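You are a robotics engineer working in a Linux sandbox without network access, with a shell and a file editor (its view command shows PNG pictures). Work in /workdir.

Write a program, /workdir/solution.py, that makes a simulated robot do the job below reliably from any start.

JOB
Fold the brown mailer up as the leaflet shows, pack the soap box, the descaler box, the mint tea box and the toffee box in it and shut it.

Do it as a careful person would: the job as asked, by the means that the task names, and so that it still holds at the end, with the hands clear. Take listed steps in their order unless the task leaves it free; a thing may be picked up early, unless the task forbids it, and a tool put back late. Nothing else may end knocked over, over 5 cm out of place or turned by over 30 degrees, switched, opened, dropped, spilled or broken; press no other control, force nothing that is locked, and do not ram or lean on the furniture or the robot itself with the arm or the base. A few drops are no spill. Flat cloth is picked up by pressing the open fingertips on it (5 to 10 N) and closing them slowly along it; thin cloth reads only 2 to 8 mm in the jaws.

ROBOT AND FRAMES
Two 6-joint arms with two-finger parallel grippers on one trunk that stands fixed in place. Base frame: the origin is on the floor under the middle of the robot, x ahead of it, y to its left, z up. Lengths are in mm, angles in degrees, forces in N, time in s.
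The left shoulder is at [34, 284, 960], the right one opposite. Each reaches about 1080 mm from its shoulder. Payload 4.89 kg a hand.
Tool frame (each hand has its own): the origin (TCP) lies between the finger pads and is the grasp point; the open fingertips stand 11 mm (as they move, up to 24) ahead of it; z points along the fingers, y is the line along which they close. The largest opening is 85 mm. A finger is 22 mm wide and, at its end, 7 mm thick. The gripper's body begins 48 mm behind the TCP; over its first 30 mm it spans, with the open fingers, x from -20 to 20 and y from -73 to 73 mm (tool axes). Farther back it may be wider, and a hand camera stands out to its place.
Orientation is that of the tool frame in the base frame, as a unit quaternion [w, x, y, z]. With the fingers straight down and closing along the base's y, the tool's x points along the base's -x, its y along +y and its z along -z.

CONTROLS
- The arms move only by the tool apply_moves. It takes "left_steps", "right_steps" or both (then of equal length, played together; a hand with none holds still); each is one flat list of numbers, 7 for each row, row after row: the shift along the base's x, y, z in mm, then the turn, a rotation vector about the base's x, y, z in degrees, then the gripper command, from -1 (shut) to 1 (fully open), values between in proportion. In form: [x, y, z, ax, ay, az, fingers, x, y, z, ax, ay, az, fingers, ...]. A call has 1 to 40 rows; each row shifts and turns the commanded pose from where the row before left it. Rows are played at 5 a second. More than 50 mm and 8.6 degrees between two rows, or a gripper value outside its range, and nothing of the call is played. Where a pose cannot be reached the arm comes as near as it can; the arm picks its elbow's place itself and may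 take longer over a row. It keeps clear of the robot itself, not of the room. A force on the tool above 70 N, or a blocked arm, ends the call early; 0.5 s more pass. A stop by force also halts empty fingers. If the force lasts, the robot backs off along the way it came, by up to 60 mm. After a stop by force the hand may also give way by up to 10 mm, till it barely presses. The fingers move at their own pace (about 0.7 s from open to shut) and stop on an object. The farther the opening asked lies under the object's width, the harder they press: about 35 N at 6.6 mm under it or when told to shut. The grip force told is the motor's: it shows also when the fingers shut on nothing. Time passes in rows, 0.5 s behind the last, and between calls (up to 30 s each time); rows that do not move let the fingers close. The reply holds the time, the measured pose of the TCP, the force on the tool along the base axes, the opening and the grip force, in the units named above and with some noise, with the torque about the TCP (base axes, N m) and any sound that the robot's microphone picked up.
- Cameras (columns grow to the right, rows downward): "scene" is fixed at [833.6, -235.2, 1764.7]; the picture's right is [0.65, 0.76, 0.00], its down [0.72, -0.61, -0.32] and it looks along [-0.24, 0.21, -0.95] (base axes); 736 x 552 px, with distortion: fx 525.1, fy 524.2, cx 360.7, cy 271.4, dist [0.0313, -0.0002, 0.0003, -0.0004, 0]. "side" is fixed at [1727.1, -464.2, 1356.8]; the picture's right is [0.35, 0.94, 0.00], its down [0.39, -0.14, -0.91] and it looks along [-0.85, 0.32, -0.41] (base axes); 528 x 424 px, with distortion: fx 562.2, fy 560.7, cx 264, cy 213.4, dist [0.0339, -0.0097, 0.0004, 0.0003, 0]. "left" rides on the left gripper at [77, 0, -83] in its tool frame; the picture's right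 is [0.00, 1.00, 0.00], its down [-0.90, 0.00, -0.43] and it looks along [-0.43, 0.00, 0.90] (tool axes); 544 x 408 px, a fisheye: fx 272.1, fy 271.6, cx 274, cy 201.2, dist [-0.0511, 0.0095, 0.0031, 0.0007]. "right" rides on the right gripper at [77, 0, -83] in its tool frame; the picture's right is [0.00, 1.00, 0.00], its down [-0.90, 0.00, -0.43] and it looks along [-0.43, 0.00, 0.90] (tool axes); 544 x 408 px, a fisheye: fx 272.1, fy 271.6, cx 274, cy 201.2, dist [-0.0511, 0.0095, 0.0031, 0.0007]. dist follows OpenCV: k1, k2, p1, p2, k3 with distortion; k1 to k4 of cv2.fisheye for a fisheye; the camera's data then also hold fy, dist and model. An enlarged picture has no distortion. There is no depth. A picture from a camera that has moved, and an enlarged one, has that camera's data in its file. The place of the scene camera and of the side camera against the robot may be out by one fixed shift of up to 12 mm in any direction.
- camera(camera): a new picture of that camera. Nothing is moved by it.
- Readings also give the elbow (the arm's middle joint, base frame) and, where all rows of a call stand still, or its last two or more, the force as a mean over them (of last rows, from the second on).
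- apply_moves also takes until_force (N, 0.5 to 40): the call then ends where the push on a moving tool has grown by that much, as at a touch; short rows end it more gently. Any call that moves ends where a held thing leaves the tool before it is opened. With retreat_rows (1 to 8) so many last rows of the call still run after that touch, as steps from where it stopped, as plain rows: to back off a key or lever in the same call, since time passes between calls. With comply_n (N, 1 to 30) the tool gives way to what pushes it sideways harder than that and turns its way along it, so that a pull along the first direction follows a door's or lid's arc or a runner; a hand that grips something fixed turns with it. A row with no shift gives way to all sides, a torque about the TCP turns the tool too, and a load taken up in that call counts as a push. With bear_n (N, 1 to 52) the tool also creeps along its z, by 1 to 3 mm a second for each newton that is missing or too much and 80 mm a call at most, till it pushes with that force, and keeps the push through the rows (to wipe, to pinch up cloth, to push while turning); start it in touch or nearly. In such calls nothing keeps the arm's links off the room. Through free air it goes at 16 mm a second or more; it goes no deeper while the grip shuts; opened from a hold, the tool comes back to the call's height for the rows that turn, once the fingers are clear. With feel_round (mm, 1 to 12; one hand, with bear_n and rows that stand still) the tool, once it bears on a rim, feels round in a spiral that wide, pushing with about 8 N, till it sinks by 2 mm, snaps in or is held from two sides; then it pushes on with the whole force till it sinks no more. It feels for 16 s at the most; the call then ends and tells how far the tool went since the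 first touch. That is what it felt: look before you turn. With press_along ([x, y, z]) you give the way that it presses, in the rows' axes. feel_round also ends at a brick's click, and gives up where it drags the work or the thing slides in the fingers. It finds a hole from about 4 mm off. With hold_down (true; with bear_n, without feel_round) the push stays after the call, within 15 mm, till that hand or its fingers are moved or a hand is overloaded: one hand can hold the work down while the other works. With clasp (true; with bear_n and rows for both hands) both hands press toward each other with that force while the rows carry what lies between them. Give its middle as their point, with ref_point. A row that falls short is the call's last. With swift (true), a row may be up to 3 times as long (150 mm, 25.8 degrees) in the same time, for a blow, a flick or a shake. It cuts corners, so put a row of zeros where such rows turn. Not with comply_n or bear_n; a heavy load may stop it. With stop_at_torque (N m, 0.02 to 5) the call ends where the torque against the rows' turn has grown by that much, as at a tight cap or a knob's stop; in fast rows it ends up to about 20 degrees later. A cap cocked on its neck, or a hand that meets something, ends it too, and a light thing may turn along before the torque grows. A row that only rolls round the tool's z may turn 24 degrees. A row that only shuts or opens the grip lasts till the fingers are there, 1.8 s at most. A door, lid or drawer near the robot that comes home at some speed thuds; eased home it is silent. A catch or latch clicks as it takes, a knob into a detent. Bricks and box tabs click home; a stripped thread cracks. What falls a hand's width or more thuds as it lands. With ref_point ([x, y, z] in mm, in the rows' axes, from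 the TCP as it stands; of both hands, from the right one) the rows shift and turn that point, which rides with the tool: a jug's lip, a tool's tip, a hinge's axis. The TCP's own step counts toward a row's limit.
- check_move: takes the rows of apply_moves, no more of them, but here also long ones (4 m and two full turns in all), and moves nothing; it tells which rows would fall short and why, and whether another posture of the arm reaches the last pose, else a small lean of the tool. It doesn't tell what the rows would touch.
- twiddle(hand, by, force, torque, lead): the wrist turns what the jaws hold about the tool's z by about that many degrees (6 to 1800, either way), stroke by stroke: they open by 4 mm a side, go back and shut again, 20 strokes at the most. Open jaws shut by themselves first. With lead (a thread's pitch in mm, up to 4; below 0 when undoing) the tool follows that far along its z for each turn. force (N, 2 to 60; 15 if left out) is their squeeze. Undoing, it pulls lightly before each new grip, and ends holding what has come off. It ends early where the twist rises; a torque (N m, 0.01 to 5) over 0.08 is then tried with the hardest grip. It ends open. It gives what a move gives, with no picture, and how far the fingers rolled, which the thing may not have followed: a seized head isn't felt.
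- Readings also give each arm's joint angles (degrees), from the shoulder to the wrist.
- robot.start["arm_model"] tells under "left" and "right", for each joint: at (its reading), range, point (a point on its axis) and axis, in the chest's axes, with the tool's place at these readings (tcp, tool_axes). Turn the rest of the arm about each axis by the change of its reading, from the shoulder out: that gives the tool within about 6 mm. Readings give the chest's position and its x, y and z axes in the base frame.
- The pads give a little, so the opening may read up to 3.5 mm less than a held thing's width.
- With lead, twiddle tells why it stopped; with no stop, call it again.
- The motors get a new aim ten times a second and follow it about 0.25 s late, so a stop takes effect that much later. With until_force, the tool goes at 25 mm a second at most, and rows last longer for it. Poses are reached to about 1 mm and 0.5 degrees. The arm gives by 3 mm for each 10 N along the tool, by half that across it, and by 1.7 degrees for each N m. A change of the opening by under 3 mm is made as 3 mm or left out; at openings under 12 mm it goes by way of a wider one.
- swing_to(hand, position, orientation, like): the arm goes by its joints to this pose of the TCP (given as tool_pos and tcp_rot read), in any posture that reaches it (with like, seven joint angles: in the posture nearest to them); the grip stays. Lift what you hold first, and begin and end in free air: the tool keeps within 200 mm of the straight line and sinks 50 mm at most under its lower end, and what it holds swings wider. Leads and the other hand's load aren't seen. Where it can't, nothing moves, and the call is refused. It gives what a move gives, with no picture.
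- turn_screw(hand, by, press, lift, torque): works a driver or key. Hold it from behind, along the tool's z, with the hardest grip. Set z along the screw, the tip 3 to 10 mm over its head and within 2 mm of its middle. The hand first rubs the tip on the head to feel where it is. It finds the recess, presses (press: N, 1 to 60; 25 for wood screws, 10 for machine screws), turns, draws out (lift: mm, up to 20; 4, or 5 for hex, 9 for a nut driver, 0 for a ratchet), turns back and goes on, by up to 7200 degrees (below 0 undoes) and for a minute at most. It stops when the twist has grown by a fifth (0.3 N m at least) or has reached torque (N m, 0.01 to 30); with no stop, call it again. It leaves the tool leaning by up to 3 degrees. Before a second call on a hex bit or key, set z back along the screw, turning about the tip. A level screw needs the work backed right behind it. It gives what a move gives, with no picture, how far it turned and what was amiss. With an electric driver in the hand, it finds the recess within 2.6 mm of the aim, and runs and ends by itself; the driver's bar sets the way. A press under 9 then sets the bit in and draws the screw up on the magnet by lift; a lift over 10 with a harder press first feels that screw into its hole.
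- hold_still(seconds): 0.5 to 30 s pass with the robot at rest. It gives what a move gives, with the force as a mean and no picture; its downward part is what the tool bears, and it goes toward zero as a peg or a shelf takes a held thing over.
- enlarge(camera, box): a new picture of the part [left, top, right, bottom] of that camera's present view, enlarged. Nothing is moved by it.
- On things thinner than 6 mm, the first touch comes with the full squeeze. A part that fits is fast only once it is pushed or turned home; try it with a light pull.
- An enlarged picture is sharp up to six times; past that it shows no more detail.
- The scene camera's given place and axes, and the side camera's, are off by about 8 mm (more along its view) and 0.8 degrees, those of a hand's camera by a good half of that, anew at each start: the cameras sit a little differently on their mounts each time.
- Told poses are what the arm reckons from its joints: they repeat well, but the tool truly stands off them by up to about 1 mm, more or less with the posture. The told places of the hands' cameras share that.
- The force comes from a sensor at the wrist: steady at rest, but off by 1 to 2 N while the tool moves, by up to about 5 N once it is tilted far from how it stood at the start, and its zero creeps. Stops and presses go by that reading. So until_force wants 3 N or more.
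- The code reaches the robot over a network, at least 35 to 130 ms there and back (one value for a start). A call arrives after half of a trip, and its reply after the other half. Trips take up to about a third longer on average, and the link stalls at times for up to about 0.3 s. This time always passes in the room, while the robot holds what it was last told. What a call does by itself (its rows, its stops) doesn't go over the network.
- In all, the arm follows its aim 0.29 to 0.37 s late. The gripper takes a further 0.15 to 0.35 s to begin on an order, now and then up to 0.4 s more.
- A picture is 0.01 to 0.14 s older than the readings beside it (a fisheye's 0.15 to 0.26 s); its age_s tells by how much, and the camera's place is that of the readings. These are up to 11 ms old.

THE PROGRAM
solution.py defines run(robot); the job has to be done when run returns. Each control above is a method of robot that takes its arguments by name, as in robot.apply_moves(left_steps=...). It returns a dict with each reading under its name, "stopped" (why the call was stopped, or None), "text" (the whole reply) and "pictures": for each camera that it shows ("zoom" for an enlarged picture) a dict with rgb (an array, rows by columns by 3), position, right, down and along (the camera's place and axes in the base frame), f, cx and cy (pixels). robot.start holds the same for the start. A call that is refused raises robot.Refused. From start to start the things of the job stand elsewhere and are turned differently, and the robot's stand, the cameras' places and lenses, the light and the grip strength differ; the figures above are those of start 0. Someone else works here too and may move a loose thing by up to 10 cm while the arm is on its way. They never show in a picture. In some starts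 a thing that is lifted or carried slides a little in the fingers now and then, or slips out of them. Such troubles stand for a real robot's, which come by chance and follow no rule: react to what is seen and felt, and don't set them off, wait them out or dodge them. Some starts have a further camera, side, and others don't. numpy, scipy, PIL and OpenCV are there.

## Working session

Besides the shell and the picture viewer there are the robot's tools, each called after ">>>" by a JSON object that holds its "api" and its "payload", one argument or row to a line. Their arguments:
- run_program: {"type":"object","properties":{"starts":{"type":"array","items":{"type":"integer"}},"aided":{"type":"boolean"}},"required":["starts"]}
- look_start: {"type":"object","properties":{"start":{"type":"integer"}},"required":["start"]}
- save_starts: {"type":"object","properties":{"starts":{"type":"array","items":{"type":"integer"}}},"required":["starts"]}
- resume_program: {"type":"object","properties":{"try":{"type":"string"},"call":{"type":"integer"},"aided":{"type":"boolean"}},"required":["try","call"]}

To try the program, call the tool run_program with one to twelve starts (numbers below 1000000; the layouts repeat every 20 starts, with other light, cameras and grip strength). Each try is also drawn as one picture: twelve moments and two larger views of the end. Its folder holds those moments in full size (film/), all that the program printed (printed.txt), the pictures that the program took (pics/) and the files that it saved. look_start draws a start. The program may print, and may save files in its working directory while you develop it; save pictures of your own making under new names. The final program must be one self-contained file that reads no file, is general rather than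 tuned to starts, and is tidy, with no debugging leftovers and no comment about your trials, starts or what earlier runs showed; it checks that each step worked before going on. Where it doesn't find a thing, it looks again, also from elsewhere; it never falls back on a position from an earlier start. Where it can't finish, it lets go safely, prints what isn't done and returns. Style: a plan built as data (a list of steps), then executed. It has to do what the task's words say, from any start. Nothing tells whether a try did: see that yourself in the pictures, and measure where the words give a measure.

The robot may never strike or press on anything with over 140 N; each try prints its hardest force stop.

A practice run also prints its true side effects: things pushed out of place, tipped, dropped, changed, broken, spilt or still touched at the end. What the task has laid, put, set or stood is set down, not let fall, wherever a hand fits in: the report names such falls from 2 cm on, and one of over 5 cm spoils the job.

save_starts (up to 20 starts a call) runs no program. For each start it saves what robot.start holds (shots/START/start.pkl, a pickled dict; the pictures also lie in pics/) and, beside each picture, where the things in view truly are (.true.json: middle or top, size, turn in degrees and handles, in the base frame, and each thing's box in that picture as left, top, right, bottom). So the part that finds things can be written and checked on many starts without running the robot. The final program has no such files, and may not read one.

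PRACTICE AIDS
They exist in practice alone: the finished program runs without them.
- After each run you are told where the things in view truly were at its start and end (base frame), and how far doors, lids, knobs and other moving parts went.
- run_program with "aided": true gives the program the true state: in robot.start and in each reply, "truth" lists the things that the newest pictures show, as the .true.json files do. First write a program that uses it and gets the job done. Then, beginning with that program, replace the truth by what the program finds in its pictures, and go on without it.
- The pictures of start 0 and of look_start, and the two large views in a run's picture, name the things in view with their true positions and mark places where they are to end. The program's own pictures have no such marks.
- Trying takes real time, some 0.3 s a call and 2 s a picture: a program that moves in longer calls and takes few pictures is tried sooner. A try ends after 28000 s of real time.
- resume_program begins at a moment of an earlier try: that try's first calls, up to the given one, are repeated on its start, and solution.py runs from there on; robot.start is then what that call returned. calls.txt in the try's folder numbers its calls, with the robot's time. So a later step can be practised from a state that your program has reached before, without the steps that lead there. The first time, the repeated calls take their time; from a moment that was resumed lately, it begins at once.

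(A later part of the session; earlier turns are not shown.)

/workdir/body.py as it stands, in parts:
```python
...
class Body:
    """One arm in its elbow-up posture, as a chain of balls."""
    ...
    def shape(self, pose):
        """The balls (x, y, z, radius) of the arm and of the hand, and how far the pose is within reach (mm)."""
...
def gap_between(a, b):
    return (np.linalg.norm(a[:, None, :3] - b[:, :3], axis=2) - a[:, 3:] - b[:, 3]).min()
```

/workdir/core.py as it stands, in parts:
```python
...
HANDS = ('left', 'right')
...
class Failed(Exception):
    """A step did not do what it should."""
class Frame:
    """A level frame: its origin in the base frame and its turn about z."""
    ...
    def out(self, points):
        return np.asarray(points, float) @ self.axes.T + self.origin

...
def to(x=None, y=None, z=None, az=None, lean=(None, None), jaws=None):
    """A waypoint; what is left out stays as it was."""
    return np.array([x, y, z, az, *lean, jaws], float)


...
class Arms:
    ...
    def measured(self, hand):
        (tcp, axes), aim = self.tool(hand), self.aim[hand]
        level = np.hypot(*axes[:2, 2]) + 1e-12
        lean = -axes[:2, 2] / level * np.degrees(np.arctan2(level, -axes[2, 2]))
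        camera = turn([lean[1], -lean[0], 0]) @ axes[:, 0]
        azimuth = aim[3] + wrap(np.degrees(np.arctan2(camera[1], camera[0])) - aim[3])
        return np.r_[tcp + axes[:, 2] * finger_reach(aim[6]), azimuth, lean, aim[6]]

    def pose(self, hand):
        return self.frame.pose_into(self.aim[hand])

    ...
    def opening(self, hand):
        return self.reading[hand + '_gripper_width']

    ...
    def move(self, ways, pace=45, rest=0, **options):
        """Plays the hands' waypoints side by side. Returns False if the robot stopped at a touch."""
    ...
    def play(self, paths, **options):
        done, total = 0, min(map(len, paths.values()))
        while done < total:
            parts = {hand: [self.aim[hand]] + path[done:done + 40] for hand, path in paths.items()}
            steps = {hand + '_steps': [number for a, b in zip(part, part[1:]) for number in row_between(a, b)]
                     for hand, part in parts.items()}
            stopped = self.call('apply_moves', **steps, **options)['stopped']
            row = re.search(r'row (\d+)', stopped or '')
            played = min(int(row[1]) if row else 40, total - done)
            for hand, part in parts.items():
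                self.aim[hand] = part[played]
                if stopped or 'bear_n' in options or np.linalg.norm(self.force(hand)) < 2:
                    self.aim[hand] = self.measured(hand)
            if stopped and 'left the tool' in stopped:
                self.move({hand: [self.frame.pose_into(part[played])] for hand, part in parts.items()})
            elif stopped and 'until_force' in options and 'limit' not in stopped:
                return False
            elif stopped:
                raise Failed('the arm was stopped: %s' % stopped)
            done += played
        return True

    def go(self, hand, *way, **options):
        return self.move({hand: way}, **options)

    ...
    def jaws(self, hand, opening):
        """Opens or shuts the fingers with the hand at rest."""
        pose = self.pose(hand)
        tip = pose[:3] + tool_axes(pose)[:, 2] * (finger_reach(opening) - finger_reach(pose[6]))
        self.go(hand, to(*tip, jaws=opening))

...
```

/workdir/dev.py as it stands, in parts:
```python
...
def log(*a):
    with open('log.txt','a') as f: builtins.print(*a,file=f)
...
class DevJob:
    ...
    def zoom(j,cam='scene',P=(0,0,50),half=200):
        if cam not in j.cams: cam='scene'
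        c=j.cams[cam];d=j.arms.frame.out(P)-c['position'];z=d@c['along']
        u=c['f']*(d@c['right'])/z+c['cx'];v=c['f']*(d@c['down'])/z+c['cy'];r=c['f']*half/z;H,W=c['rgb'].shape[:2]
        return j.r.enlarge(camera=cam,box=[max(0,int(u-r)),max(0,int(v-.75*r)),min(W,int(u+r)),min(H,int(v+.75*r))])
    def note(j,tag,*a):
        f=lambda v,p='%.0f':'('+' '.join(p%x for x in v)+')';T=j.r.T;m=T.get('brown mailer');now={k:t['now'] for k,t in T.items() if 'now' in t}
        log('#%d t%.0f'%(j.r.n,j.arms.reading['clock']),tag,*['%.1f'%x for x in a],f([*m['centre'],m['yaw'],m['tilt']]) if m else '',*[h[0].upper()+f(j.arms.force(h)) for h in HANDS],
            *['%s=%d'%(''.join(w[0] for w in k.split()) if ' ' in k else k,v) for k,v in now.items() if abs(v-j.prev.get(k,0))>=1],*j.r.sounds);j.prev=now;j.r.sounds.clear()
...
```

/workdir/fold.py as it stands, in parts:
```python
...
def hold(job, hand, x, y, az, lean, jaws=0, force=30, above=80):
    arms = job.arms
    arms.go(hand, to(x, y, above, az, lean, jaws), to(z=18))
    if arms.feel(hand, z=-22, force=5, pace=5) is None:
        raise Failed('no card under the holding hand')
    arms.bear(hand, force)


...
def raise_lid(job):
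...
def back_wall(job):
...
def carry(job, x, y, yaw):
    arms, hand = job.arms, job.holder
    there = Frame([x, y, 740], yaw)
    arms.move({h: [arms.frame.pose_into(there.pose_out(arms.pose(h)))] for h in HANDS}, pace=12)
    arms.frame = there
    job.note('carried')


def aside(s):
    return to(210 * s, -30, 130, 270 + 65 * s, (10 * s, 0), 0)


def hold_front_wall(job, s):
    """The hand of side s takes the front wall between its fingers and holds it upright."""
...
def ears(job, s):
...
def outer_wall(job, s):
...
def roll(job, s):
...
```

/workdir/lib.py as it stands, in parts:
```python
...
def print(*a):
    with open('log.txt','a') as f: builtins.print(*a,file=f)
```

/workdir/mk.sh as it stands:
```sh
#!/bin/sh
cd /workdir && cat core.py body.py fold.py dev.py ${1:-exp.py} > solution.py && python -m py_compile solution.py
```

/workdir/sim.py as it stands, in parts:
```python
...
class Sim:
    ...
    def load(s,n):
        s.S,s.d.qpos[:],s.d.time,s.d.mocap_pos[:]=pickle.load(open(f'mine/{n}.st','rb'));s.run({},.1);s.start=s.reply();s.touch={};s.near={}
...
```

```bash
cd /workdir && cat body.py fold.py dev.py
```

```text
# ---------------------------------------------------------------- the shape of the arms

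UPPER_ARM, FOREARM, WRIST_OFFSET = 425, 392, 134


def balls(a, b, radius, count):
    return np.c_[np.linspace(a, b, count), np.full(count, radius)]


class Body:
    """One arm in its elbow-up posture, as a chain of balls."""

    def __init__(self, start, hand):
        self.foot = np.array(start['arm_model'][hand]['point'][0]) + start['chest position']
        self.side = np.sign(self.foot[1])

    def shape(self, pose):
        """The balls (x, y, z, radius) of the arm and of the hand, and how far the pose is within reach (mm)."""
        axes, tcp = tool_axes(pose), tcp_of(pose)
        x, y, z = axes.T
        wrist = tcp - 242 * z
        span = wrist - self.foot
        pan = np.arctan2(span[1], span[0]) + self.side * np.arcsin(min(1, WRIST_OFFSET / np.hypot(*span[:2])))
        ahead, left = np.array([np.cos(pan), np.sin(pan), 0]), np.array([-np.sin(pan), np.cos(pan), 0])
        inward, neck = -self.side * left, unit(np.cross(z, left))
        knee = wrist - 100 * neck
        chord = knee - WRIST_OFFSET * inward - self.foot
        length = np.linalg.norm(chord)
        along = min(UPPER_ARM, (UPPER_ARM ** 2 - FOREARM ** 2 + length ** 2) / (2 * length))
        elbow = self.foot + (along * chord + np.sqrt(UPPER_ARM ** 2 - along ** 2) * np.cross(chord, left)) / length
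        roll = np.degrees(np.arccos(np.clip(-x @ neck, -1, 1)))
        arm = np.vstack([balls(self.foot + 138 * inward, elbow + 138 * inward, 52, 9),
                         balls(elbow + 27 * inward, elbow + 147 * inward, 56, 4),
                         balls(elbow + 7 * inward, knee - 127 * inward, 40, 12),
                         balls(knee - 147 * inward, knee, 41, 5), balls(knee - 10 * neck, wrist + 10 * neck, 41, 4),
                         balls(wrist - 20 * z, tcp - 125 * z, 40, 5)])
        spread, tip = (pose[6] / 2 + 3) * y, pose[:3] - 10 * z
        hand = np.vstack([balls(tcp - 100 * z - 38 * x, tcp - 100 * z + 82 * x, 22, 5),
                          balls(tcp - 62 * z - 54 * y, tcp - 62 * z + 54 * y, 20, 5),
                          balls(tip - spread, tcp - 62 * z - 54 * y, 13, 4),
                          balls(tip + spread, tcp - 62 * z + 54 * y, 13, 4)])
        return arm, hand, min(UPPER_ARM + FOREARM - length, 2 * (174 - roll))


def gap_between(a, b):
    return (np.linalg.norm(a[:, None, :3] - b[:, :3], axis=2) - a[:, 3:] - b[:, 3]).min()


# ---------------------------------------------------------------- folding

HAND_OF = {-1: 'left', 1: 'right'}
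NAME_OF = HAND_OF
HALF = 1.5


def rectangle(x0, x1, y0, y1):
    return [(x0, y0), (x1, y0), (x1, y1), (x0, y1)]


def cutting_pattern():
    """Each panel of the flat mailer: its parent, a point of its crease, the way out from the crease, its outline."""
    ear = [(94.8, 62), (145, 62), (148.8, 66), (148.8, 101.5), (124, 115), (94.8, 117.3)]
    wing = [(87.2, 122.7), (95, 124), (105, 129), (114, 137), (122, 146), (130, 157), (138.4, 171),
            (138.4, 209.5), (87.2, 227.5)]
    tuck = [(82.3, 234.7), (82.3, 266), (80.5, 275), (75.5, 283), (68, 288), (59, 289.7)]
    panels = {
        'base': (None, (0, 0), (0, 1), rectangle(-98.1, 98.1, -59, 59)),
        'front wall': ('base', (0, -59), (0, -1), rectangle(-94.8, 94.8, -119.1, -59)),
        'back wall': ('base', (0, 59), (0, 1), rectangle(-94.8, 94.8, 59, 120)),
        'lid': ('back wall', (0, 120), (0, 1), rectangle(-87.2, 87.2, 120, 234.7)),
        'tuck flap': ('lid', (0, 234.7), (0, 1), tuck + [(-x, y) for x, y in tuck[::-1]])}
    for s, side in NAME_OF.items():
        for name, parent, crease, outline in (
                ('front ear', 'front wall', 94.8, [(x, -y) for x, y in ear]),
                ('back ear', 'back wall', 94.8, ear),
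                ('lid wing', 'lid', 87.2, wing),
                ('outer wall', 'base', 98.1, rectangle(98.1, 159.2, -60.3, 60.3)),
                ('wall top', side + ' outer wall', 159.2, rectangle(159.2, 166, -56, 56)),
                ('inner wall', side + ' wall top', 166, [(166, -55.7), (223.8, -53), (223.8, 53), (166, 55.7)])):
            panels[side + ' ' + name] = (parent, (s * crease, 0), (s, 0), [(s * x, y) for x, y in outline])
    return panels


PANELS = cutting_pattern()


def placing(panel, folds):
    """Rotation and shift that take a panel from the flat pattern to its place at these crease angles."""
    parent, crease, out, _ = PANELS[panel]
    if parent is None:
        return np.eye(3), np.array([0, 0, HALF])
    axes, shift = placing(parent, folds)
    bend, pivot = turn(np.array([out[1], -out[0], 0]) * folds.get(panel, 0)), np.array([*crease, 0])
    return axes @ bend, shift + axes @ (pivot - bend @ pivot)


def behind(panel, folds, x, y, az, lean, gap=0):
    """The pose at which the shut fingertips touch a panel's outer face at the pattern's point x, y."""
    axes, shift = placing(panel, folds)
    tool = tool_axes(to(az=az, lean=lean))
    push = axes[:, 2] @ tool
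    corner = np.array([11, 7, 0]) * np.tanh(5 * push)
    depth = max(11 * abs(push[0]) + 7 * abs(push[1]), 7.5 * abs(push[0]) + 13 * abs(push[1]) - 6.5 * push[2])
    point = shift + axes @ [x, y, -HALF - gap - depth + corner @ push]
    return to(*point - tool @ corner, az, lean, 0)


def hold(job, hand, x, y, az, lean, jaws=0, force=30, above=80):
    arms = job.arms
    arms.go(hand, to(x, y, above, az, lean, jaws), to(z=18))
    if arms.feel(hand, z=-22, force=5, pace=5) is None:
        raise Failed('no card under the holding hand')
    arms.bear(hand, force)


def drag(job, x, y, yaw):
    arms = job.arms
    job.locate()
    here = arms.frame
    hold(job, 'right', 0, 25, 200 - (here.yaw + yaw) / 2, (0, 0), 85, 18, above=100)
    goal = here.pose_into(Frame([x, y, 740], yaw).pose_out(arms.pose('right')))
    arms.go('right', goal, pace=6, bear_n=18, press_along=[0, 0, -1])
    job.note('dragged', *arms.tip('right') - goal[:3])
    arms.shift('right', z=100)
    job.locate()


def front_wall(job):
    arms = job.arms
    arms.go('right', to(80, -150, 60, 270, (15, -30), 0))
    hold(job, 'left', -10, 22, 180, (-25, 0))
    job.locate()
    over = lambda a, r=48: behind('front wall', {'front wall': a}, np.interp(a, (30, 110), (80, 45)), -59 - r, 270, (np.interp(a, (90, 130), (15, 0)), np.interp(a, (40, 120), (-30, -12))))
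    arms.go('right', to(80, -150, 60), to(z=-14), to(y=-122))
    arms.go('right', *[over(a, 53) for a in (10, 30, 50)], *[over(a) for a in (70, 90, 110, 125, 138, 150)], pace=10, rest=35)
    job.note('over')
    arms.go('right', over(125), over(100), over(75), over(60), to(z=100), pace=15)
    job.note('rest')


def under_lid(a):
    """The slanted fingers lie under the right edge of the tuck flap, with the lid raised by this angle."""
    return to(72, 70 + 186 * cos(a), 186 * sin(a) - 26, 270, (50, max(0, a - 70) / 3), 0)


def raise_lid(job):
    arms = job.arms
    arms.go('right', to(170, -60, 110, 270, (20, 0)), to(130, 256, 50, lean=(50, 0)), to(z=-40))
    arms.go('right', *map(under_lid, range(-3, 70, 6)), pace=25, rest=10)
    job.note('up')
    arms.go('right', *map(under_lid, range(63, 10, -6)), pace=25)
    job.note('rest')


def back_wall(job):
    arms = job.arms
    arms.go('left', to(z=60), to(-185, 0, az=180, lean=(-15, 0), jaws=85))
    hold(job, 'left', -185, 0, 180, (-15, 0), jaws=85, force=40, above=50)
    job.locate()
    arms.go('right', *map(under_lid, range(15, 125, 6)), pace=25, rest=5)
    job.note('up')
    arms.go('right', *map(under_lid, range(117, 40, -6)), pace=25)
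    job.note('rest')
    crease_back(job)


def crease_back(job):
    arms, x = job.arms, -30
    push = lambda a: behind('back wall', {'back wall': a}, x, 109, 340, (0, np.interp(a, (100, 150), (25, 10))))
    arms.go('right', to(y=240, z=80, lean=(30, 10)), to(x, 220, 50, 340, (0, 18)), to(x, 170, 30, lean=(0, 25)))
    arms.go('right', to(y=115, z=42), *map(push, (90, 110, 125, 138, 147, 154)), pace=10, rest=35)
    job.note('over')
    arms.go('right', *map(push, (138, 125, 100, 75)), to(y=130), pace=15)
    arms.go('right', to(200, 130, 60, lean=(5, 10)))
    arms.go('left', to(z=90))
    job.note('rest')


def carry(job, x, y, yaw):
    arms, hand = job.arms, job.holder
    there = Frame([x, y, 740], yaw)
    arms.move({h: [arms.frame.pose_into(there.pose_out(arms.pose(h)))] for h in HANDS}, pace=12)
    arms.frame = there
    job.note('carried')


def aside(s):
    return to(210 * s, -30, 130, 270 + 65 * s, (10 * s, 0), 0)


def hold_front_wall(job, s):
    """The hand of side s takes the front wall between its fingers and holds it upright."""
    arms, hand, other = job.arms, HAND_OF[s], HAND_OF[-s]
    if job.holder == hand:
        return
    if job.holder:
        arms.jaws(other, 30)
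    arms.move({other: [to(z=130), aside(-s)], hand: [to(z=130), aside(s)]})
    job.locate()
    arms.go(hand, to(62 * s, -68, 130, 270 + 90 * s, (12 * s, 0), 44), to(z=34))
    arms.go(hand, to(y=-59, jaws=20), to(jaws=0), rest=4, pace=10)
    job.holder = hand
    job.note('held')
    job.locate()


def ears(job, s):
    arms, hand = job.arms, HAND_OF[s]
    hold_front_wall(job, -s)
    for wall, t, table in (('back', 1, ((0, 90, 30, -4), (30, 90, 27, -12), (60, 70, 24, -15), (90, 40, 17, -16), (130, 0, 8, -20), (165, 0, 10, -24))),
                           ('front', -1, ((0, 0, 10, -14), (40, 0, 14, -8), (90, 0, 14, -3), (130, 0, 10, 3), (165, 0, 10, 3)))):
        ear = '%s %s ear' % (NAME_OF[s], wall)

        def push(a, gap=0):
            _, az, lx, ly = [np.interp(a, [r[0] for r in table], k) for k in zip(*table)]
            return behind(ear, {wall + ' wall': 87 - 2 * t, ear: a}, s * (94.8 + np.interp(a, (0, 90), (47, 38))), t * (59 + 14), 270 + s * az, (s * lx, ly), gap)
        first = push(-18, 8)
        arms.go(hand, to(180 * s, None, 40, first[3], first[4:6]), to(y=first[1]), first)
        arms.go(hand, *[push(a) for a in (0, 20, 40, 60, 80, 100, 120, 140, 155)], pace=15, rest=15)
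        job.note('over')
        arms.go(hand, push(140), push(115), push(90), push(65), pace=20)
        arms.go(hand, to(170 * s, 10 * t))
        job.note('rest')


def straighten(job, s):
    """Sets the back wall upright again by a light push on the top of the standing lid."""
    arms, hand = job.arms, HAND_OF[s]
    arms.go(hand, to(z=130), to(200 * s, 0, 205, 270, (0, 0), 0), to(y=190), to(55 * s))
    arms.go(hand, to(y=56), to(y=110), pace=15)
    arms.go(hand, to(200 * s), to(y=0))
    job.note('nudged')


def under_edge(s, x, z, lean):
    """The pose at which a side flap's edge, that far out and that high, lies against the shut fingers' side."""
    return to(s * (x - 20 * sin(lean) + 13 * cos(lean)), -31, z - 20 * cos(lean) - 13 * sin(lean), 270, (s * lean, 0), 0)


def outer_wall(job, s):
    arms, hand, other, tilt = job.arms, HAND_OF[s], HAND_OF[-s], 7
    hold_front_wall(job, -s)
    level = arms.pose(other)
    pivot = np.array([-98.1 * s, 0, 0])
    tilted = to(*pivot + turn([0, -s * tilt, 0]) @ (level[:3] - pivot), lean=level[4:6] - (s * tilt, 0))
    edge = lambda a, rise=0: under_edge(s, 98.1 + 128.7 * cos(a), rise + 128.7 * sin(a), np.interp(a, (25, 70), (35, 0)))
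    first = edge(tilt, 196 * sin(tilt))
    arms.go(hand, to(z=100), first + (25 * s, 0, 60, 0, 0, 0, 0))
    arms.move({hand: [to(z=first[2])], other: [tilted]}, pace=12)
    job.note('tilted')
    arms.go(hand, first, pace=12)
    arms.move({hand: [edge(20, 196 * sin(tilt)), edge(40)], other: [to(), level]}, pace=12)
    job.note('level')
    arms.go(hand, *map(edge, range(50, 91, 10)), edge(94), pace=25, rest=15)
    job.note('up')
    arms.go(hand, *map(edge, (80, 65, 50, 35)), to(z=130))
    job.note('rest')


def roll(job, s):
    arms, hand, wall = job.arms, HAND_OF[s], NAME_OF[s] + ' outer wall'
    hold_front_wall(job, -s)
    straighten(job, s)
    # x is the place of the inner finger's pad
    at = lambda x, z, w, lean=0: to(s * (x + w / 2 * cos(lean)), -3, z - w / 2 * sin(lean), 270, (s * lean, -5), w)
    arms.go(hand, at(222, 130, 0), at(222, 45, 0))
    arms.go(hand, at(200, 68, 0), at(174, 88, 0), at(143, 100, 0), at(111, 104, 0), pace=20)
    job.note('up')
    for p in (at(90, 100, 20, 5), at(75, 90, 40), at(64, 75, 50), at(58, 60, 50), at(58, 48, 46), at(65, 38, 38), at(75, 30, 27), at(83, 26, 18)):
        arms.go(hand, p, pace=8)
        job.note('roll')
    arms.go(hand, to(s * 94.7, z=24, jaws=0), rest=5)
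    job.note('pinch', arms.opening(hand))
    arms.jaws(hand, 30)
    arms.go(hand, to(z=100))
    job.note('rest')

import builtins, traceback
def log(*a):
    with open('log.txt','a') as f: builtins.print(*a,file=f)
class Count:
    def __init__(s,r): s._r=r;s.n=0;s.T={};s.start=r.start;s.Refused=r.Refused;s.sounds=[];s.see(r.start)
    def see(s,r):
        for t in r.get('truth') or []: s.T[t['name'].replace('brown mailer ','')]=t
        for k in r:
            if 'sound' in k or 'heard' in k: s.sounds.append(str(r[k]))
    def __getattr__(s,k):
        def f(**kw):
            s.n+=1;r=getattr(s._r,k)(**kw);s.see(r)
            if 'short' in r['text'] and k!='check_move': log('  SHORT',s.n,[l for l in r['text'].split('\n') if 'short' in l][0][:200])
            return r
        return f
class DevJob:
    def __init__(j,robot):
        j.r=Count(robot);j.arms=Arms(j.r);j.prev={};j.cams={};j.holder=None
        for c in('side','scene'):
            try: j.cams[c]=robot.start['pictures'].get(c) or j.r.camera(camera=c)['pictures'][c]
            except robot.Refused: pass
        j.locate()
    def locate(j):
        m=j.r.T['brown mailer'];j.arms.frame=Frame([*m['centre'][:2],740],m['yaw'])
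    def zoom(j,cam='scene',P=(0,0,50),half=200):
        if cam not in j.cams: cam='scene'
        c=j.cams[cam];d=j.arms.frame.out(P)-c['position'];z=d@c['along']
        u=c['f']*(d@c['right'])/z+c['cx'];v=c['f']*(d@c['down'])/z+c['cy'];r=c['f']*half/z;H,W=c['rgb'].shape[:2]
        return j.r.enlarge(camera=cam,box=[max(0,int(u-r)),max(0,int(v-.75*r)),min(W,int(u+r)),min(H,int(v+.75*r))])
    def note(j,tag,*a):
        f=lambda v,p='%.0f':'('+' '.join(p%x for x in v)+')';T=j.r.T;m=T.get('brown mailer');now={k:t['now'] for k,t in T.items() if 'now' in t}
        log('#%d t%.0f'%(j.r.n,j.arms.reading['clock']),tag,*['%.1f'%x for x in a],f([*m['centre'],m['yaw'],m['tilt']]) if m else '',*[h[0].upper()+f(j.arms.force(h)) for h in HANDS],
            *['%s=%d'%(''.join(w[0] for w in k.split()) if ' ' in k else k,v) for k,v in now.items() if abs(v-j.prev.get(k,0))>=1],*j.r.sounds);j.prev=now;j.r.sounds.clear()
def run(robot):
    j=DevJob(robot)
    try: exp(j)
    except Exception as e: log('FAILED',repr(e)[:300],[(f.name,f.lineno) for f in traceback.extract_tb(e.__traceback__)]);j.note('fail')
```

View /workdir/start0/pics/000_scene.png

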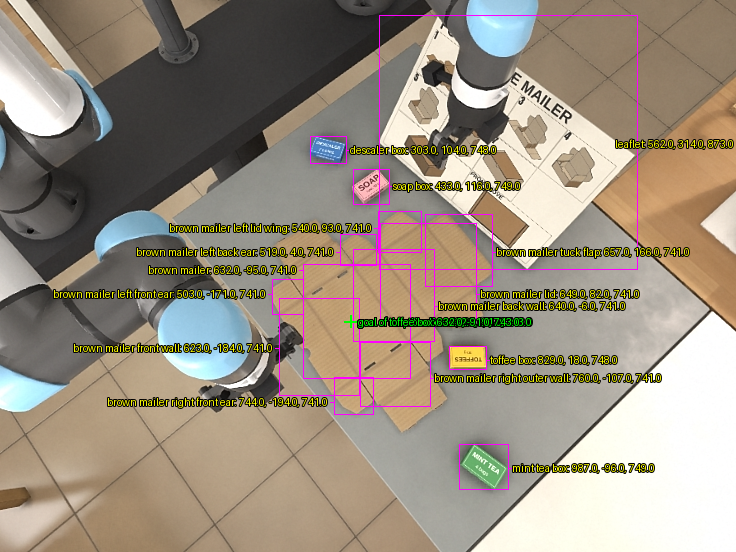

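```bash
cd /workdir && grep -h -i "short" runs/*/log.txt | sort | uniq | head -8 | cut -c1-300; grep -h -i "stopped" runs/*/log.txt | cut -c1-260 | sort | uniq | head; head -c 1200 runs/013_start0/calls.txt; cat runs/013_start0/printed.txt | head -30; python r2.py
```

```text
  SHORT 27 right hand out of reach, approached as far as the arm can: row 12 (row 12: the arm is stretched; short by 29.0 mm and 3.0 degrees)
  SHORT 28 right hand out of reach, approached as far as the arm can: row 2 (row 2: the arm would meet the other arm; short by 9.0 mm and 0.0 degrees)
  SHORT 29 right hand out of reach, approached as far as the arm can: row 14 (row 14: the arm would meet the other arm; short by 6.0 mm and 0.0 degrees)
  SHORT 30 left hand out of reach, approached as far as the arm can: row 1 (row 1: the arm would meet the other arm; short by 11.0 mm and 1.0 degrees)
  SHORT 36 left hand out of reach, approached as far as the arm can: row 8 (row 8: the arm would meet the other arm; short by 21.0 mm and 2.0 degrees)
  SHORT 37 left hand out of reach, approached as far as the arm can: row 1 (row 1: the arm would meet the other arm; short by 36.0 mm and 3.0 degrees)
  SHORT 38 left hand out of reach, approached as far as the arm can: row 1 (row 1: the arm would meet the other arm; short by 11.0 mm and 1.0 degrees)
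  SHORT 39 left hand out of reach, approached as far as the arm can: row 1 (row 1: the arm would meet the other arm; short by 43.0 mm and 3.0 degrees)
    raise Failed('the arm was stopped: %s' % stopped)
   STOP stopped in row 12 (right hand): the force on the tool changed by as much as was asked; the commanded pose now lies on the row's line, as far along as the tool g
   STOP stopped in row 5 (right hand): the force on the tool changed by as much as was asked; the commanded pose now lies on the row's line, as far along as the tool go
   STOP stopped in row 6 (right hand): the force on the tool changed by as much as was asked; the commanded pose now lies on the row's line, as far along as the tool go
   STOP stopped in row 7 (right hand): the force on the tool changed by as much as was asked; the commanded pose now lies on the row's line, as far along as the tool go
   STOP stopped in row 9 (right hand): the force on the tool changed by as much as was asked; the commanded pose now lies on the row's line, as far along as the tool go
<run_path>.Failed: the arm was stopped: stopped in row 10 (right hand): the force on the tool passed its limit at 83 N (the readings are from after the stop) (hand on the other arm); the commanded pose is now the measured one
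<run_path>.Failed: the arm was stopped: stopped in row 3 (right hand): the held thing left the tool; the commanded pose is now the measured one
FAILED Failed('the arm was stopped: stopped in row 1 (left hand): the arm was blocked (hand on the other arm); the commanded pose is now the measured one') [('run', 494), ('exp', 500), ('back_wall', 338), ('go', 163), ('move', 138), ('play', 158)]
FAILED Failed('the arm was stopped: stopped in row 3 (right hand): the force on the tool passed its limit at 70 N (the readings are from after the stop); the commanded pose is now the measured one') [('run', 494), ('exp', 504), ('shift', 166), ('go', 163), ('m
1 1.8 s apply_moves
2 4.1 s apply_moves
3 5.9 s apply_moves
4 7.9 s apply_moves
5 12.0 s apply_moves
6 13.6 s apply_moves
7 15.2 s apply_moves
8 16.9 s apply_moves
9 18.9 s apply_moves
10 20.3 s apply_moves
11 21.4 s apply_moves
12 22.4 s apply_moves
13 24.9 s apply_moves
14 28.1 s apply_moves
15 29.8 s apply_moves
16 31.8 s apply_moves
17 33.3 s apply_moves
18 41.9 s apply_moves
19 45.0 s apply_moves
20 46.1 s apply_moves
21 46.2 s enlarge
22 48.4 s apply_moves
23 51.9 s apply_moves
24 53.4 s apply_moves
25 55.1 s apply_moves
26 57.0 s apply_moves
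27 60.2 s apply_moves
28 61.8 s apply_moves
29 62.8 s apply_moves
30 64.6 s apply_moves
31 66.4 s apply_moves
32 68.2 s apply_moves
33 69.9 s apply_moves
34 71.7 s apply_moves
35 73.8 s apply_moves
36 76.6 s apply_moves
37 79.4 s apply_moves
38 81.4 s apply_moves
39 82.5 s apply_moves
40 85.2 s apply_moves
41 88.2 s apply_moves
42 93.2 s apply_moves
43 96.4 s apply_moves
44 101.3 s apply_moves
45 110.0 s apply_moves
46 111.0 s apply_moves
47 113.8 s apply_moves
48 115.5 s apply_moves
49 116.7 s apply_moves
50 117.6 s apply_moves
51 117.7 s enlarge
52 121.5 s apply_moves
53 125.3 s apply_moves
54 127.7 s apply_moves
55 129.2 s apply_moves 0 M(632 -95 -5) Lf(562 314 5) |433 116 |303 104 |987 -96 R981:15w |829 18 R885:0w
 1 M(681 -97 35) Lf(582 346 1) |330 -59 |420 142 |997 -136 R979:20l |809 192 R967:15l
 2 M(677 -83 -25) Lf(613 376 6) |389 -51 |517 174 |931 152 R1041:35l |1010 -46 R1020:25w
 3 M(595 -172 -37) Lf(631 262 9) |335 -166 |294 -24 |878 -154 R860:0w |941 -1 R975:20l
 4 M(694 -76 14) Lf(645 394 -2) |371 -41 |467 12 |889 86 R971:15l |986 129 R1076:55l
 5 M(666 -83 7) Lf(710 331 -3) |470 40 |369 -123 |992 -144 R972:20w |963 -20 R987:20l
 6 M(732 11 53) Lf(590 381 5) |382 -87 |421 19 |898 255 R1075:45w |996 48 R1046:30w
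 7 M(616 -46 -32) Lf(586 322 4) |304 -139 |352 91 |994 -120 R980:20l |951 16 R991:15w
 8 M(600 -48 0) Lf(644 370 -4) |348 99 |375 -150 |787 141 R918:0l |959 -9 R988:20l
 9 M(675 -65 -20) Lf(686 348 0) |447 -163 |363 83 |1002 -89 R998:20w |996 62 R1052:35w
10 M(690 -101 -8) Lf(571 332 1) |282 -30 |472 104 |867 147 R986:20w |1005 90 R1073:- L1001:20l
11 M(679 73 149) Lf(769 327 -3) |381 -16 |379 102 |1063 -136 R1042:30w |965 -43 R980:15l
12 M(659 -203 -27) Lf(702 233 -1) |313 8 |293 -137 |929 -19 R957:15w |933 82 R1007:- L936:-
13 M(676 -103 -20) Lf(760 319 -7) |392 -59 |414 -180 |989 121 R1075:- L976:- |956 -44 R971:10w
14 M(649 -125 -12) Lf(582 340 0) |326 112 |515 133 |979 -124 R965:15l |940 43 R994:15w
15 M(594 -103 -8) Lf(577 334 4) |427 129 |278 -99 |969 -142 R950:10w |893 63 R962:15l
16 M(628 -80 -2) Lf(682 317 -6) |338 -109 |402 107 |937 -102 R933:5w |902 95 R987:20l
17 M(604 20 36) Lf(710 387 0) |298 27 |339 278 |868 54 R936:5w |941 167 R1058:40l
18 M(655 -78 -16) Lf(619 365 6) |369 144 |514 136 |1025 155 R1123:- L1000:- |890 20 R939:5w
19 M(645 -119 12) Lf(654 291 -1) |316 80 |357 -54 |950 -151 R929:5w |827 97 R925:0w
```

```bash
cd /workdir && python - <<'E'
s=open('core.py').read()
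s=s.replace("""            if stopped and 'left the tool' in stopped:""","""            if 'out of reach' in self.reading['text']:
                self.aim.update({hand: self.measured(hand) for hand in parts})
                raise Failed('a hand could not reach its place')
            if stopped and 'left the tool' in stopped:""")
open('core.py','w').write(s)
s=open('dev.py').read()
s=s.replace("""        j.locate()
    def locate""","""        j.locate();j.near={};B={h:Body(ARM,h) for h in HANDS};L=j.r.T.get('leaflet');play=j.arms.play
        if L:
            u,v=np.meshgrid(np.linspace(-210,210,22),np.linspace(0,1,17));L=np.c_[Frame([*L['centre'][:2],740],L['yaw']).out(np.c_[u.ravel(),v.ravel()*193-96,v.ravel()*265]),np.full(u.size,3)]
        def watched(paths,**o):
            for i in range(min(map(len,paths.values()))):
                S=[B[h].shape(paths[h][i] if h in paths else j.arms.aim[h]) for h in HANDS]
                for k,v in(('arms',min(gap_between(np.vstack(S[0][:2]),S[1][0]),gap_between(S[0][0],S[1][1]))),('hands',gap_between(S[0][1],S[1][1])),('llim',S[0][2]),('rlim',S[1][2]),('leaf',99 if L is None else min(gap_between(np.vstack(s[:2]),L) for s in S))): j.near[k]=min(j.near.get(k,999),v)
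            return play(paths,**o)
        j.arms.play=watched
    def locate""")
s=s.replace("*j.r.sounds);j.prev=now;","*j.r.sounds,*['[%s %d]'%kv for kv in j.near.items() if kv[1]<25]);j.near={};j.prev=now;")
s=s.replace("class DevJob:","ARM={'arm_model':{'left':{'point':[[60,420,0]]},'right':{'point':[[60,-420,0]]}},'chest position':[0,0,960]}\nclass DevJob:")
open('dev.py','w').write(s)
E
python -c "
import pickle;st=pickle.load(open('/workdir/shots/0/start.pkl','rb'));print(st['arm_model']['left']['point'][0],st['chest position'],list(st))"
cat > exp.py <<'E'
def exp(j):
    a=j.arms
    hold_front_wall(j,-1);j.zoom('scene')
    carry(j,520,-195,-90);j.zoom('scene',(0,60,0),300)
    a.jaws('left',30);j.holder=None;a.go('left',to(z=100));j.locate()
    hold(j,'left',-10,22,180,(-25,0),above=100);j.locate()
    raise_lid(j);back_wall(j);j.zoom('side')
    hold_front_wall(j,1);carry(j,520,-170,-90);j.zoom('scene')
E
./mk.sh
```

```text
[60.0, 420.0, 0.0] [0.1, -0.2, 960.1] ['stopped', 'text', 'clock', 'left_tool_pos', 'left_tcp_rot', 'left_force', 'left_moment', 'left_gripper_width', 'left_gripper_force', 'left_joint angles', 'left_elbow', 'right_tool_pos', 'right_tcp_rot', 'right_force', 'right_moment', 'right_gripper_width', 'right_gripper_force', 'right_joint angles', 'right_elbow', 'chest position', 'chest axes', 'pictures', 'arm_model']
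```

>>> {"api": "resume_program", "payload": {
  "try": "013_start0",
  "call": 21,
  "aided": true
}}

```text
start 0: the program ran to its end; ended at 131 s after 34 calls; force stops 0; side effects: welcome front is still touched; picture: runs/021_start0/film.png
truly, at the start (base frame, mm): brown mailer middle [632.0, -95.0, 741.0], turned -5.0 degrees; soap box middle [433.0, 116.0, 749.0], turned 87.0 degrees; brown mailer inside top [632.0, -91.0, 743.0], turned -5.0 degrees; descaler box middle [303.0, 104.0, 748.0], turned 34.0 degrees; mint tea box middle [987.0, -96.0, 749.0], turned 14.0 degrees; toffee box middle [829.0, 18.0, 748.0], turned -130.0 degrees; leaflet middle [562.0, 314.0, 873.0], turned 5.0 degrees; brown mailer tuck flap middle [657.0, 166.0, 741.0], turned to -0.0 degrees (shut 90.0, open 0.0); brown mailer left lid wing middle [540.0, 93.0, 741.0], turned to 0.0 degrees (shut 90.0, open 0.0); brown mailer front wall middle [623.0, -184.0, 741.0], turned to 0.0 degrees (shut 90.0, open 0.0); brown mailer right front ear middle [744.0, -194.0, 741.0], turned to -0.0 degrees (shut 90.0, open 0.0); brown mailer lid middle [649.0, 82.0, 741.0], turned to -0.0 degrees (shut 90.0, open 0.0); brown mailer left front ear middle [503.0, -171.0, 741.0], turned to -0.0 degrees (shut 90.0, open 0.0); brown mailer left back ear middle [519.0, 4.0, 741.0], turned to 0.0 degrees (shut 90.0, open 0.0); brown mailer back wall middle [640.0, -6.0, 741.0], turned to -0.0 degrees (shut 90.0, open 0.0); brown mailer right outer wall middle [760.0, -107.0, 741.0], turned to -0.0 degrees (shut 90.0, open 0.0)
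truly, at the end (base frame, mm): brown mailer middle [521.0, -171.0, 742.0], turned -90.0 degrees; soap box middle [433.0, 116.0, 749.0], turned 87.0 degrees; brown mailer inside top [525.0, -171.0, 743.0], turned -90.0 degrees; descaler box middle [303.0, 104.0, 748.0], turned 34.0 degrees; mint tea box middle [987.0, -96.0, 749.0], turned 14.0 degrees; toffee box middle [836.0, 16.0, 748.0], turned -121.0 degrees; brown mailer right front ear middle [457.0, -291.0, 771.0], turned to -9.5 degrees (shut 90.0, open 0.0); brown mailer front wall middle [462.0, -171.0, 772.0], turned to 89.9 degrees (shut 90.0, open 0.0); brown mailer right outer wall middle [521.0, -300.0, 741.0], turned to -2.0 degrees (shut 90.0, open 0.0); brown mailer right wall top middle [520.0, -334.0, 739.0], turned to -0.0 degrees (shut 90.0, open 0.0); brown mailer right back ear middle [587.0, -292.0, 770.0], turned to -8.6 degrees (shut 90.0, open 0.0); brown mailer back wall middle [584.0, -171.0, 772.0], turned to 82.6 degrees (shut 90.0, open 0.0); brown mailer left lid wing middle [595.0, -61.0, 860.0], turned to 0.2 degrees (shut 90.0, open 0.0); brown mailer right lid wing middle [594.0, -281.0, 860.0], turned to 0.7 degrees (shut 90.0, open 0.0); brown mailer right inner wall middle [520.0, -367.0, 738.0], turned to -0.0 degrees (shut 90.0, open 0.0); brown mailer left inner wall middle [522.0, 25.0, 742.0], turned to 0.8 degrees (shut 90.0, open 0.0)
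truly, parts that move: brown mailer tuck flap turns from 90 (shut) to 0 (open) degrees: -0 at the start, -0 to -0 on the way, 0 at the end; brown mailer left lid wing turns from 90 (shut) to 0 (open) degrees: 0 at the start, 0 to 0.2 on the way, 0.2 at the end; brown mailer front wall turns from 90 (shut) to 0 (open) degrees: 0 at the start, 0 to 90 on the way, 89.9 at the end; brown mailer right front ear turns from 90 (shut) to 0 (open) degrees: -0 at the start, -9.6 to -0 on the way, -9.5 at the end; brown mailer lid turns from 90 (shut) to 0 (open) degrees: -0 at the start, -0 to 10.8 on the way, 1.1 at the end; brown mailer left front ear turns from 90 (shut) to 0 (open) degrees: -0 at the start, -9.6 to -0 on the way, -9.5 at the end; brown mailer left back ear turns from 90 (shut) to 0 (open) degrees: 0 at the start, -22.4 to 0.2 on the way, -8.6 at the end; brown mailer back wall turns from 90 (shut) to 0 (open) degrees: -0 at the start, -0 to 145.8 on the way, 82.6 at the end
```

```bash
cd /workdir && cat runs/021*/log.txt; ls runs/021*/pics
```

```text
#5 t55 held (551 -150 742 -23 0) L(-0 -1 -1) R(-0 -1 -0) fw=89 rfe=-9 lfe=-9
#7 t61 carried (520 -195 742 -90 0) L(0 -1 -1) R(1 -0 -0)
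#15 t80 up (520 -196 741 -90 0) L(-5 -6 29) R(2 2 -1) bw=61 fw=82 lid=10
#16 t82 rest (521 -196 741 -90 0) L(-4 -6 29) R(1 0 0) bw=26 lid=0
#21 t95 up (521 -196 742 -90 0) L(-3 -9 38) R(1 1 1) lid=7 liw=1
#22 t98 rest (521 -196 742 -90 0) L(-2 -9 38) R(1 -0 -0) lid=1
#25 t115 over (518 -196 741 -90 0) L(-1 -8 38) R(-3 6 7) bw=145 lbe=-22 rbe=-22
#28 t122 rest (518 -196 742 -90 0) L(0 -1 -1) R(0 0 0) bw=84 lbe=-8 rbe=-8
#32 t129 held (518 -196 742 -90 0) L(0 -1 -1) R(-0 -1 -0) bw=83 fw=90 row=-2
#33 t131 carried (521 -171 742 -90 0) L(0 -1 -0) R(1 -0 0)
029_zoom.json
029_zoom.png
030_side.json
030_side.png
031_scene.json
031_scene.png
036_zoom.json
036_zoom.png
039_zoom.json
039_zoom.png
068_zoom.json
068_zoom.png
074_zoom.json
074_zoom.png
```

View /workdir/runs/021_start0/pics/074_zoom.png

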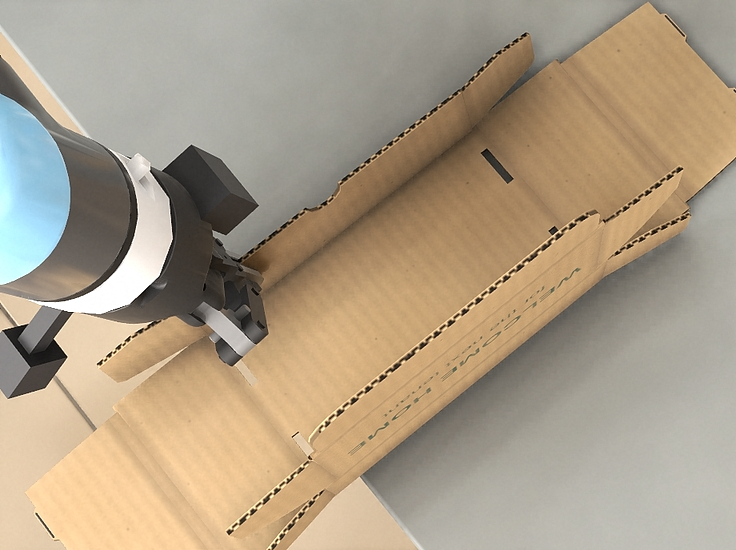

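```bash
cd /workdir && tail -3 runs/021_start0/calls.txt
```

```text
53 129.4 s apply_moves
54 130.9 s apply_moves
55 131.0 s enlarge
```

```bash
cd /workdir && python - <<'E'
s=open('fold.py').read()
a=s.index("    if job.holder:\n        arms.jaws(other, 30)");b=s.index("def ears")
s=s[:a]+'''    if not job.holder:
        arms.move({other: [to(z=130), aside(-s)], hand: [to(z=130), aside(s)]})
        job.locate()
    arms.go(hand, to(z=130), aside(s), to(62 * s, -59 if job.holder else -68, 130, 270 + 90 * s, (12 * s, 0), 30 if job.holder else 44), to(z=34))
    arms.go(hand, to(y=-59, jaws=20), to(jaws=0), rest=4, pace=10)
    if job.holder:
        arms.jaws(other, 24)
        arms.go(other, to(z=130), aside(-s))
    job.holder = hand
    job.note('held')
    job.locate()


'''+s[b:]
a=s.index("def drag");b=s.index("def front_wall")
s=s[:a]+s[b:]
open('fold.py','w').write(s)
s=open('dev.py').read()
s=s.replace("""        for c in('side','scene'):
            try: j.cams[c]=robot.start['pictures'].get(c) or j.r.camera(camera=c)['pictures'][c]
            except robot.Refused: pass
""","""        j.cams.update(robot.start['pictures'])
""").replace("""        if cam not in j.cams: cam='scene'
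""","""        if cam not in j.cams:
            try: j.cams[cam]=j.r.camera(camera=cam)['pictures'][cam]
            except j.r.Refused: return j.zoom('scene',P,half)
""")
s=s.replace("j.holder=None","j.holder=next((h for h in HANDS if robot.start[h+'_gripper_force']>10 and 0.3<robot.start[h+'_gripper_width']<12),None)")
open('dev.py','w').write(s)
E
cat > exp.py <<'E'
def exp(j):
    a=j.arms;log(j.holder,a.opening('right'),a.opening('left'),a.pose('right').round(),a.pose('left').round());j.holder='right'
    ears(j,-1);j.zoom();ears(j,1);j.zoom()
    outer_wall(j,1);carry(j,520,-135,-90);outer_wall(j,-1);j.zoom()
    roll(j,-1);j.zoom();roll(j,1);j.zoom()
E
./mk.sh
```

```text
(no output)
```

>>> {"api": "resume_program", "payload": {
  "try": "021_start0",
  "call": 54,
  "aided": true
}}

```text
start 0: the program ran to its end; ended at 230 s after 35 calls; force stops 0; side effects: welcome front is still touched; welcome leaflet is still touched; picture: runs/022_start0/film.png
truly, at the start (base frame, mm): brown mailer middle [632.0, -95.0, 741.0], turned -5.0 degrees; soap box middle [433.0, 116.0, 749.0], turned 87.0 degrees; brown mailer inside top [632.0, -91.0, 743.0], turned -5.0 degrees; descaler box middle [303.0, 104.0, 748.0], turned 34.0 degrees; mint tea box middle [987.0, -96.0, 749.0], turned 14.0 degrees; toffee box middle [829.0, 18.0, 748.0], turned -130.0 degrees; leaflet middle [562.0, 314.0, 873.0], turned 5.0 degrees; brown mailer tuck flap middle [657.0, 166.0, 741.0], turned to -0.0 degrees (shut 90.0, open 0.0); brown mailer left lid wing middle [540.0, 93.0, 741.0], turned to 0.0 degrees (shut 90.0, open 0.0); brown mailer front wall middle [623.0, -184.0, 741.0], turned to 0.0 degrees (shut 90.0, open 0.0); brown mailer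 right front ear middle [744.0, -194.0, 741.0], turned to -0.0 degrees (shut 90.0, open 0.0); brown mailer lid middle [649.0, 82.0, 741.0], turned to -0.0 degrees (shut 90.0, open 0.0); brown mailer left front ear middle [503.0, -171.0, 741.0], turned to -0.0 degrees (shut 90.0, open 0.0); brown mailer left back ear middle [519.0, 4.0, 741.0], turned to 0.0 degrees (shut 90.0, open 0.0); brown mailer back wall middle [640.0, -6.0, 741.0], turned to -0.0 degrees (shut 90.0, open 0.0); brown mailer right outer wall middle [760.0, -107.0, 741.0], turned to -0.0 degrees (shut 90.0, open 0.0)
truly, at the end (base frame, mm): brown mailer middle [520.0, -136.0, 742.0], turned -90.0 degrees; soap box middle [433.0, 116.0, 749.0], turned 87.0 degrees; brown mailer inside top [524.0, -136.0, 743.0], turned -90.0 degrees; descaler box middle [303.0, 104.0, 748.0], turned 34.0 degrees; mint tea box middle [987.0, -96.0, 749.0], turned 14.0 degrees; toffee box middle [836.0, 16.0, 748.0], turned -121.0 degrees; brown mailer right front ear middle [487.0, -232.0, 772.0], turned to 86.8 degrees (shut 90.0, open 0.0); brown mailer front wall middle [461.0, -136.0, 773.0], turned to 89.6 degrees (shut 90.0, open 0.0); brown mailer right outer wall middle [520.0, -255.0, 764.0], turned to 45.9 degrees (shut 90.0, open 0.0); brown mailer right wall top middle [521.0, -279.0, 788.0], turned to 1.3 degrees (shut 90.0, open 0.0); brown mailer right back ear middle [561.0, -234.0, 776.0], turned to 83.5 degrees (shut 90.0, open 0.0); brown mailer right inner wall middle [521.0, -301.0, 813.0], turned to 1.4 degrees (shut 90.0, open 0.0); brown mailer left inner wall middle [520.0, 60.0, 744.0], turned to 0.7 degrees (shut 90.0, open 0.0); brown mailer back wall middle [586.0, -136.0, 771.0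], turned to 76.8 degrees (shut 90.0, open 0.0); brown mailer left wall top middle [520.0, 27.0, 743.0], turned to -0.1 degrees (shut 90.0, open 0.0); brown mailer right lid wing middle [607.0, -245.0, 858.0], turned to 0.7 degrees (shut 90.0, open 0.0)
truly, parts that move: brown mailer tuck flap turns from 90 (shut) to 0 (open) degrees: -0 at the start, -0 to -0 on the way, 0 at the end; brown mailer left lid wing turns from 90 (shut) to 0 (open) degrees: 0 at the start, 0 to 1.5 on the way, 1.3 at the end; brown mailer front wall turns from 90 (shut) to 0 (open) degrees: 0 at the start, 0 to 90 on the way, 89.6 at the end; brown mailer right front ear turns from 90 (shut) to 0 (open) degrees: -0 at the start, -9.6 to 153.6 on the way, 86.8 at the end; brown mailer lid turns from 90 (shut) to 0 (open) degrees: -0 at the start, -0 to 10.8 on the way, 1 at the end; brown mailer left front ear turns from 90 (shut) to 0 (open) degrees: -0 at the start, -9.6 to 153.9 on the way, 86.8 at the end; brown mailer left back ear turns from 90 (shut) to 0 (open) degrees: 0 at the start, -22.4 to 149.1 on the way, 84 at the end; brown mailer back wall turns from 90 (shut) to 0 (open) degrees: -0 at the start, -0 to 145.8 on the way, 76.8 at the end
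```

```bash
cd /workdir && cat runs/022*/log.txt; ls runs/022*/pics | grep png
```

```text
right 2.8 0.0 [ 61. -59.  34. 360.  12.  -0.   0.] [-211.  -27.  131.  205.  -10.    0.    0.]
#2 t141 over (521 -171 742 -91 0) L(0 -2 -1) R(1 -0 0) rfe=-9 fw=89 row=-1 rbe=-8 bw=76 llw=1 lbe=149 lfe=-9 lid=1
#4 t146 rest (521 -170 742 -90 0) L(1 -2 -2) R(1 -0 0) lbe=84
#6 t156 over (520 -170 742 -90 0) L(-0 -0 -1) R(1 -1 0) lfe=153
#8 t159 rest (521 -170 742 -90 0) L(1 -1 -1) R(0 -1 0) lfe=86
#14 t170 held (521 -170 742 -90 0) L(0 -1 -1) R(-0 -1 -1)
#16 t181 over (522 -169 742 -89 0) L(-0 -1 -1) R(0 -2 -0) rbe=148
#18 t186 rest (521 -170 742 -90 0) L(-0 -1 -1) R(-0 0 -0) rbe=83
#20 t196 over (521 -170 742 -90 0) L(-0 -1 -1) R(1 0 -1) rfe=153
#22 t199 rest (521 -170 742 -90 0) L(1 -1 -1) R(0 -1 -0) rfe=86
#25 t203 tilted (521 -169 754 -90 7) L(1 -1 -1) R(0 -0 0) low=6
#27 t207 level (522 -169 742 -90 0) L(-1 -0 -1) R(2 -1 -1) row=29 rwt=10 riw=9 low=0
#28 t212 up (522 -170 742 -90 0) L(-0 -0 -0) R(1 -1 -1) rfe=89 row=88 rwt=7 rbe=89 riw=6
#29 t214 rest (521 -170 742 -90 0) L(0 -0 -1) R(0 0 -1) rwt=1 riw=1
#30 t216 carried (521 -135 742 -90 0) L(0 -1 -1) R(1 0 -1)
#34 t227 held (520 -135 742 -90 0) L(0 -1 -1) R(1 0 -0) rfe=86 row=46 rbe=83
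FAILED Failed('the arm was stopped: stopped in row 11 (left hand): the arm was blocked (forearm on something outside); the commanded pose is now the measured one') [('run', 496), ('exp', 501), ('outer_wall', 422), ('go', 166), ('move', 138), ('watched', 479), ('play', 161)]
#35 t230 fail (520 -136 742 -90 1) L(-0 -1 -1) R(0 0 -0)
087_scene.png
088_zoom.png
104_zoom.png
```

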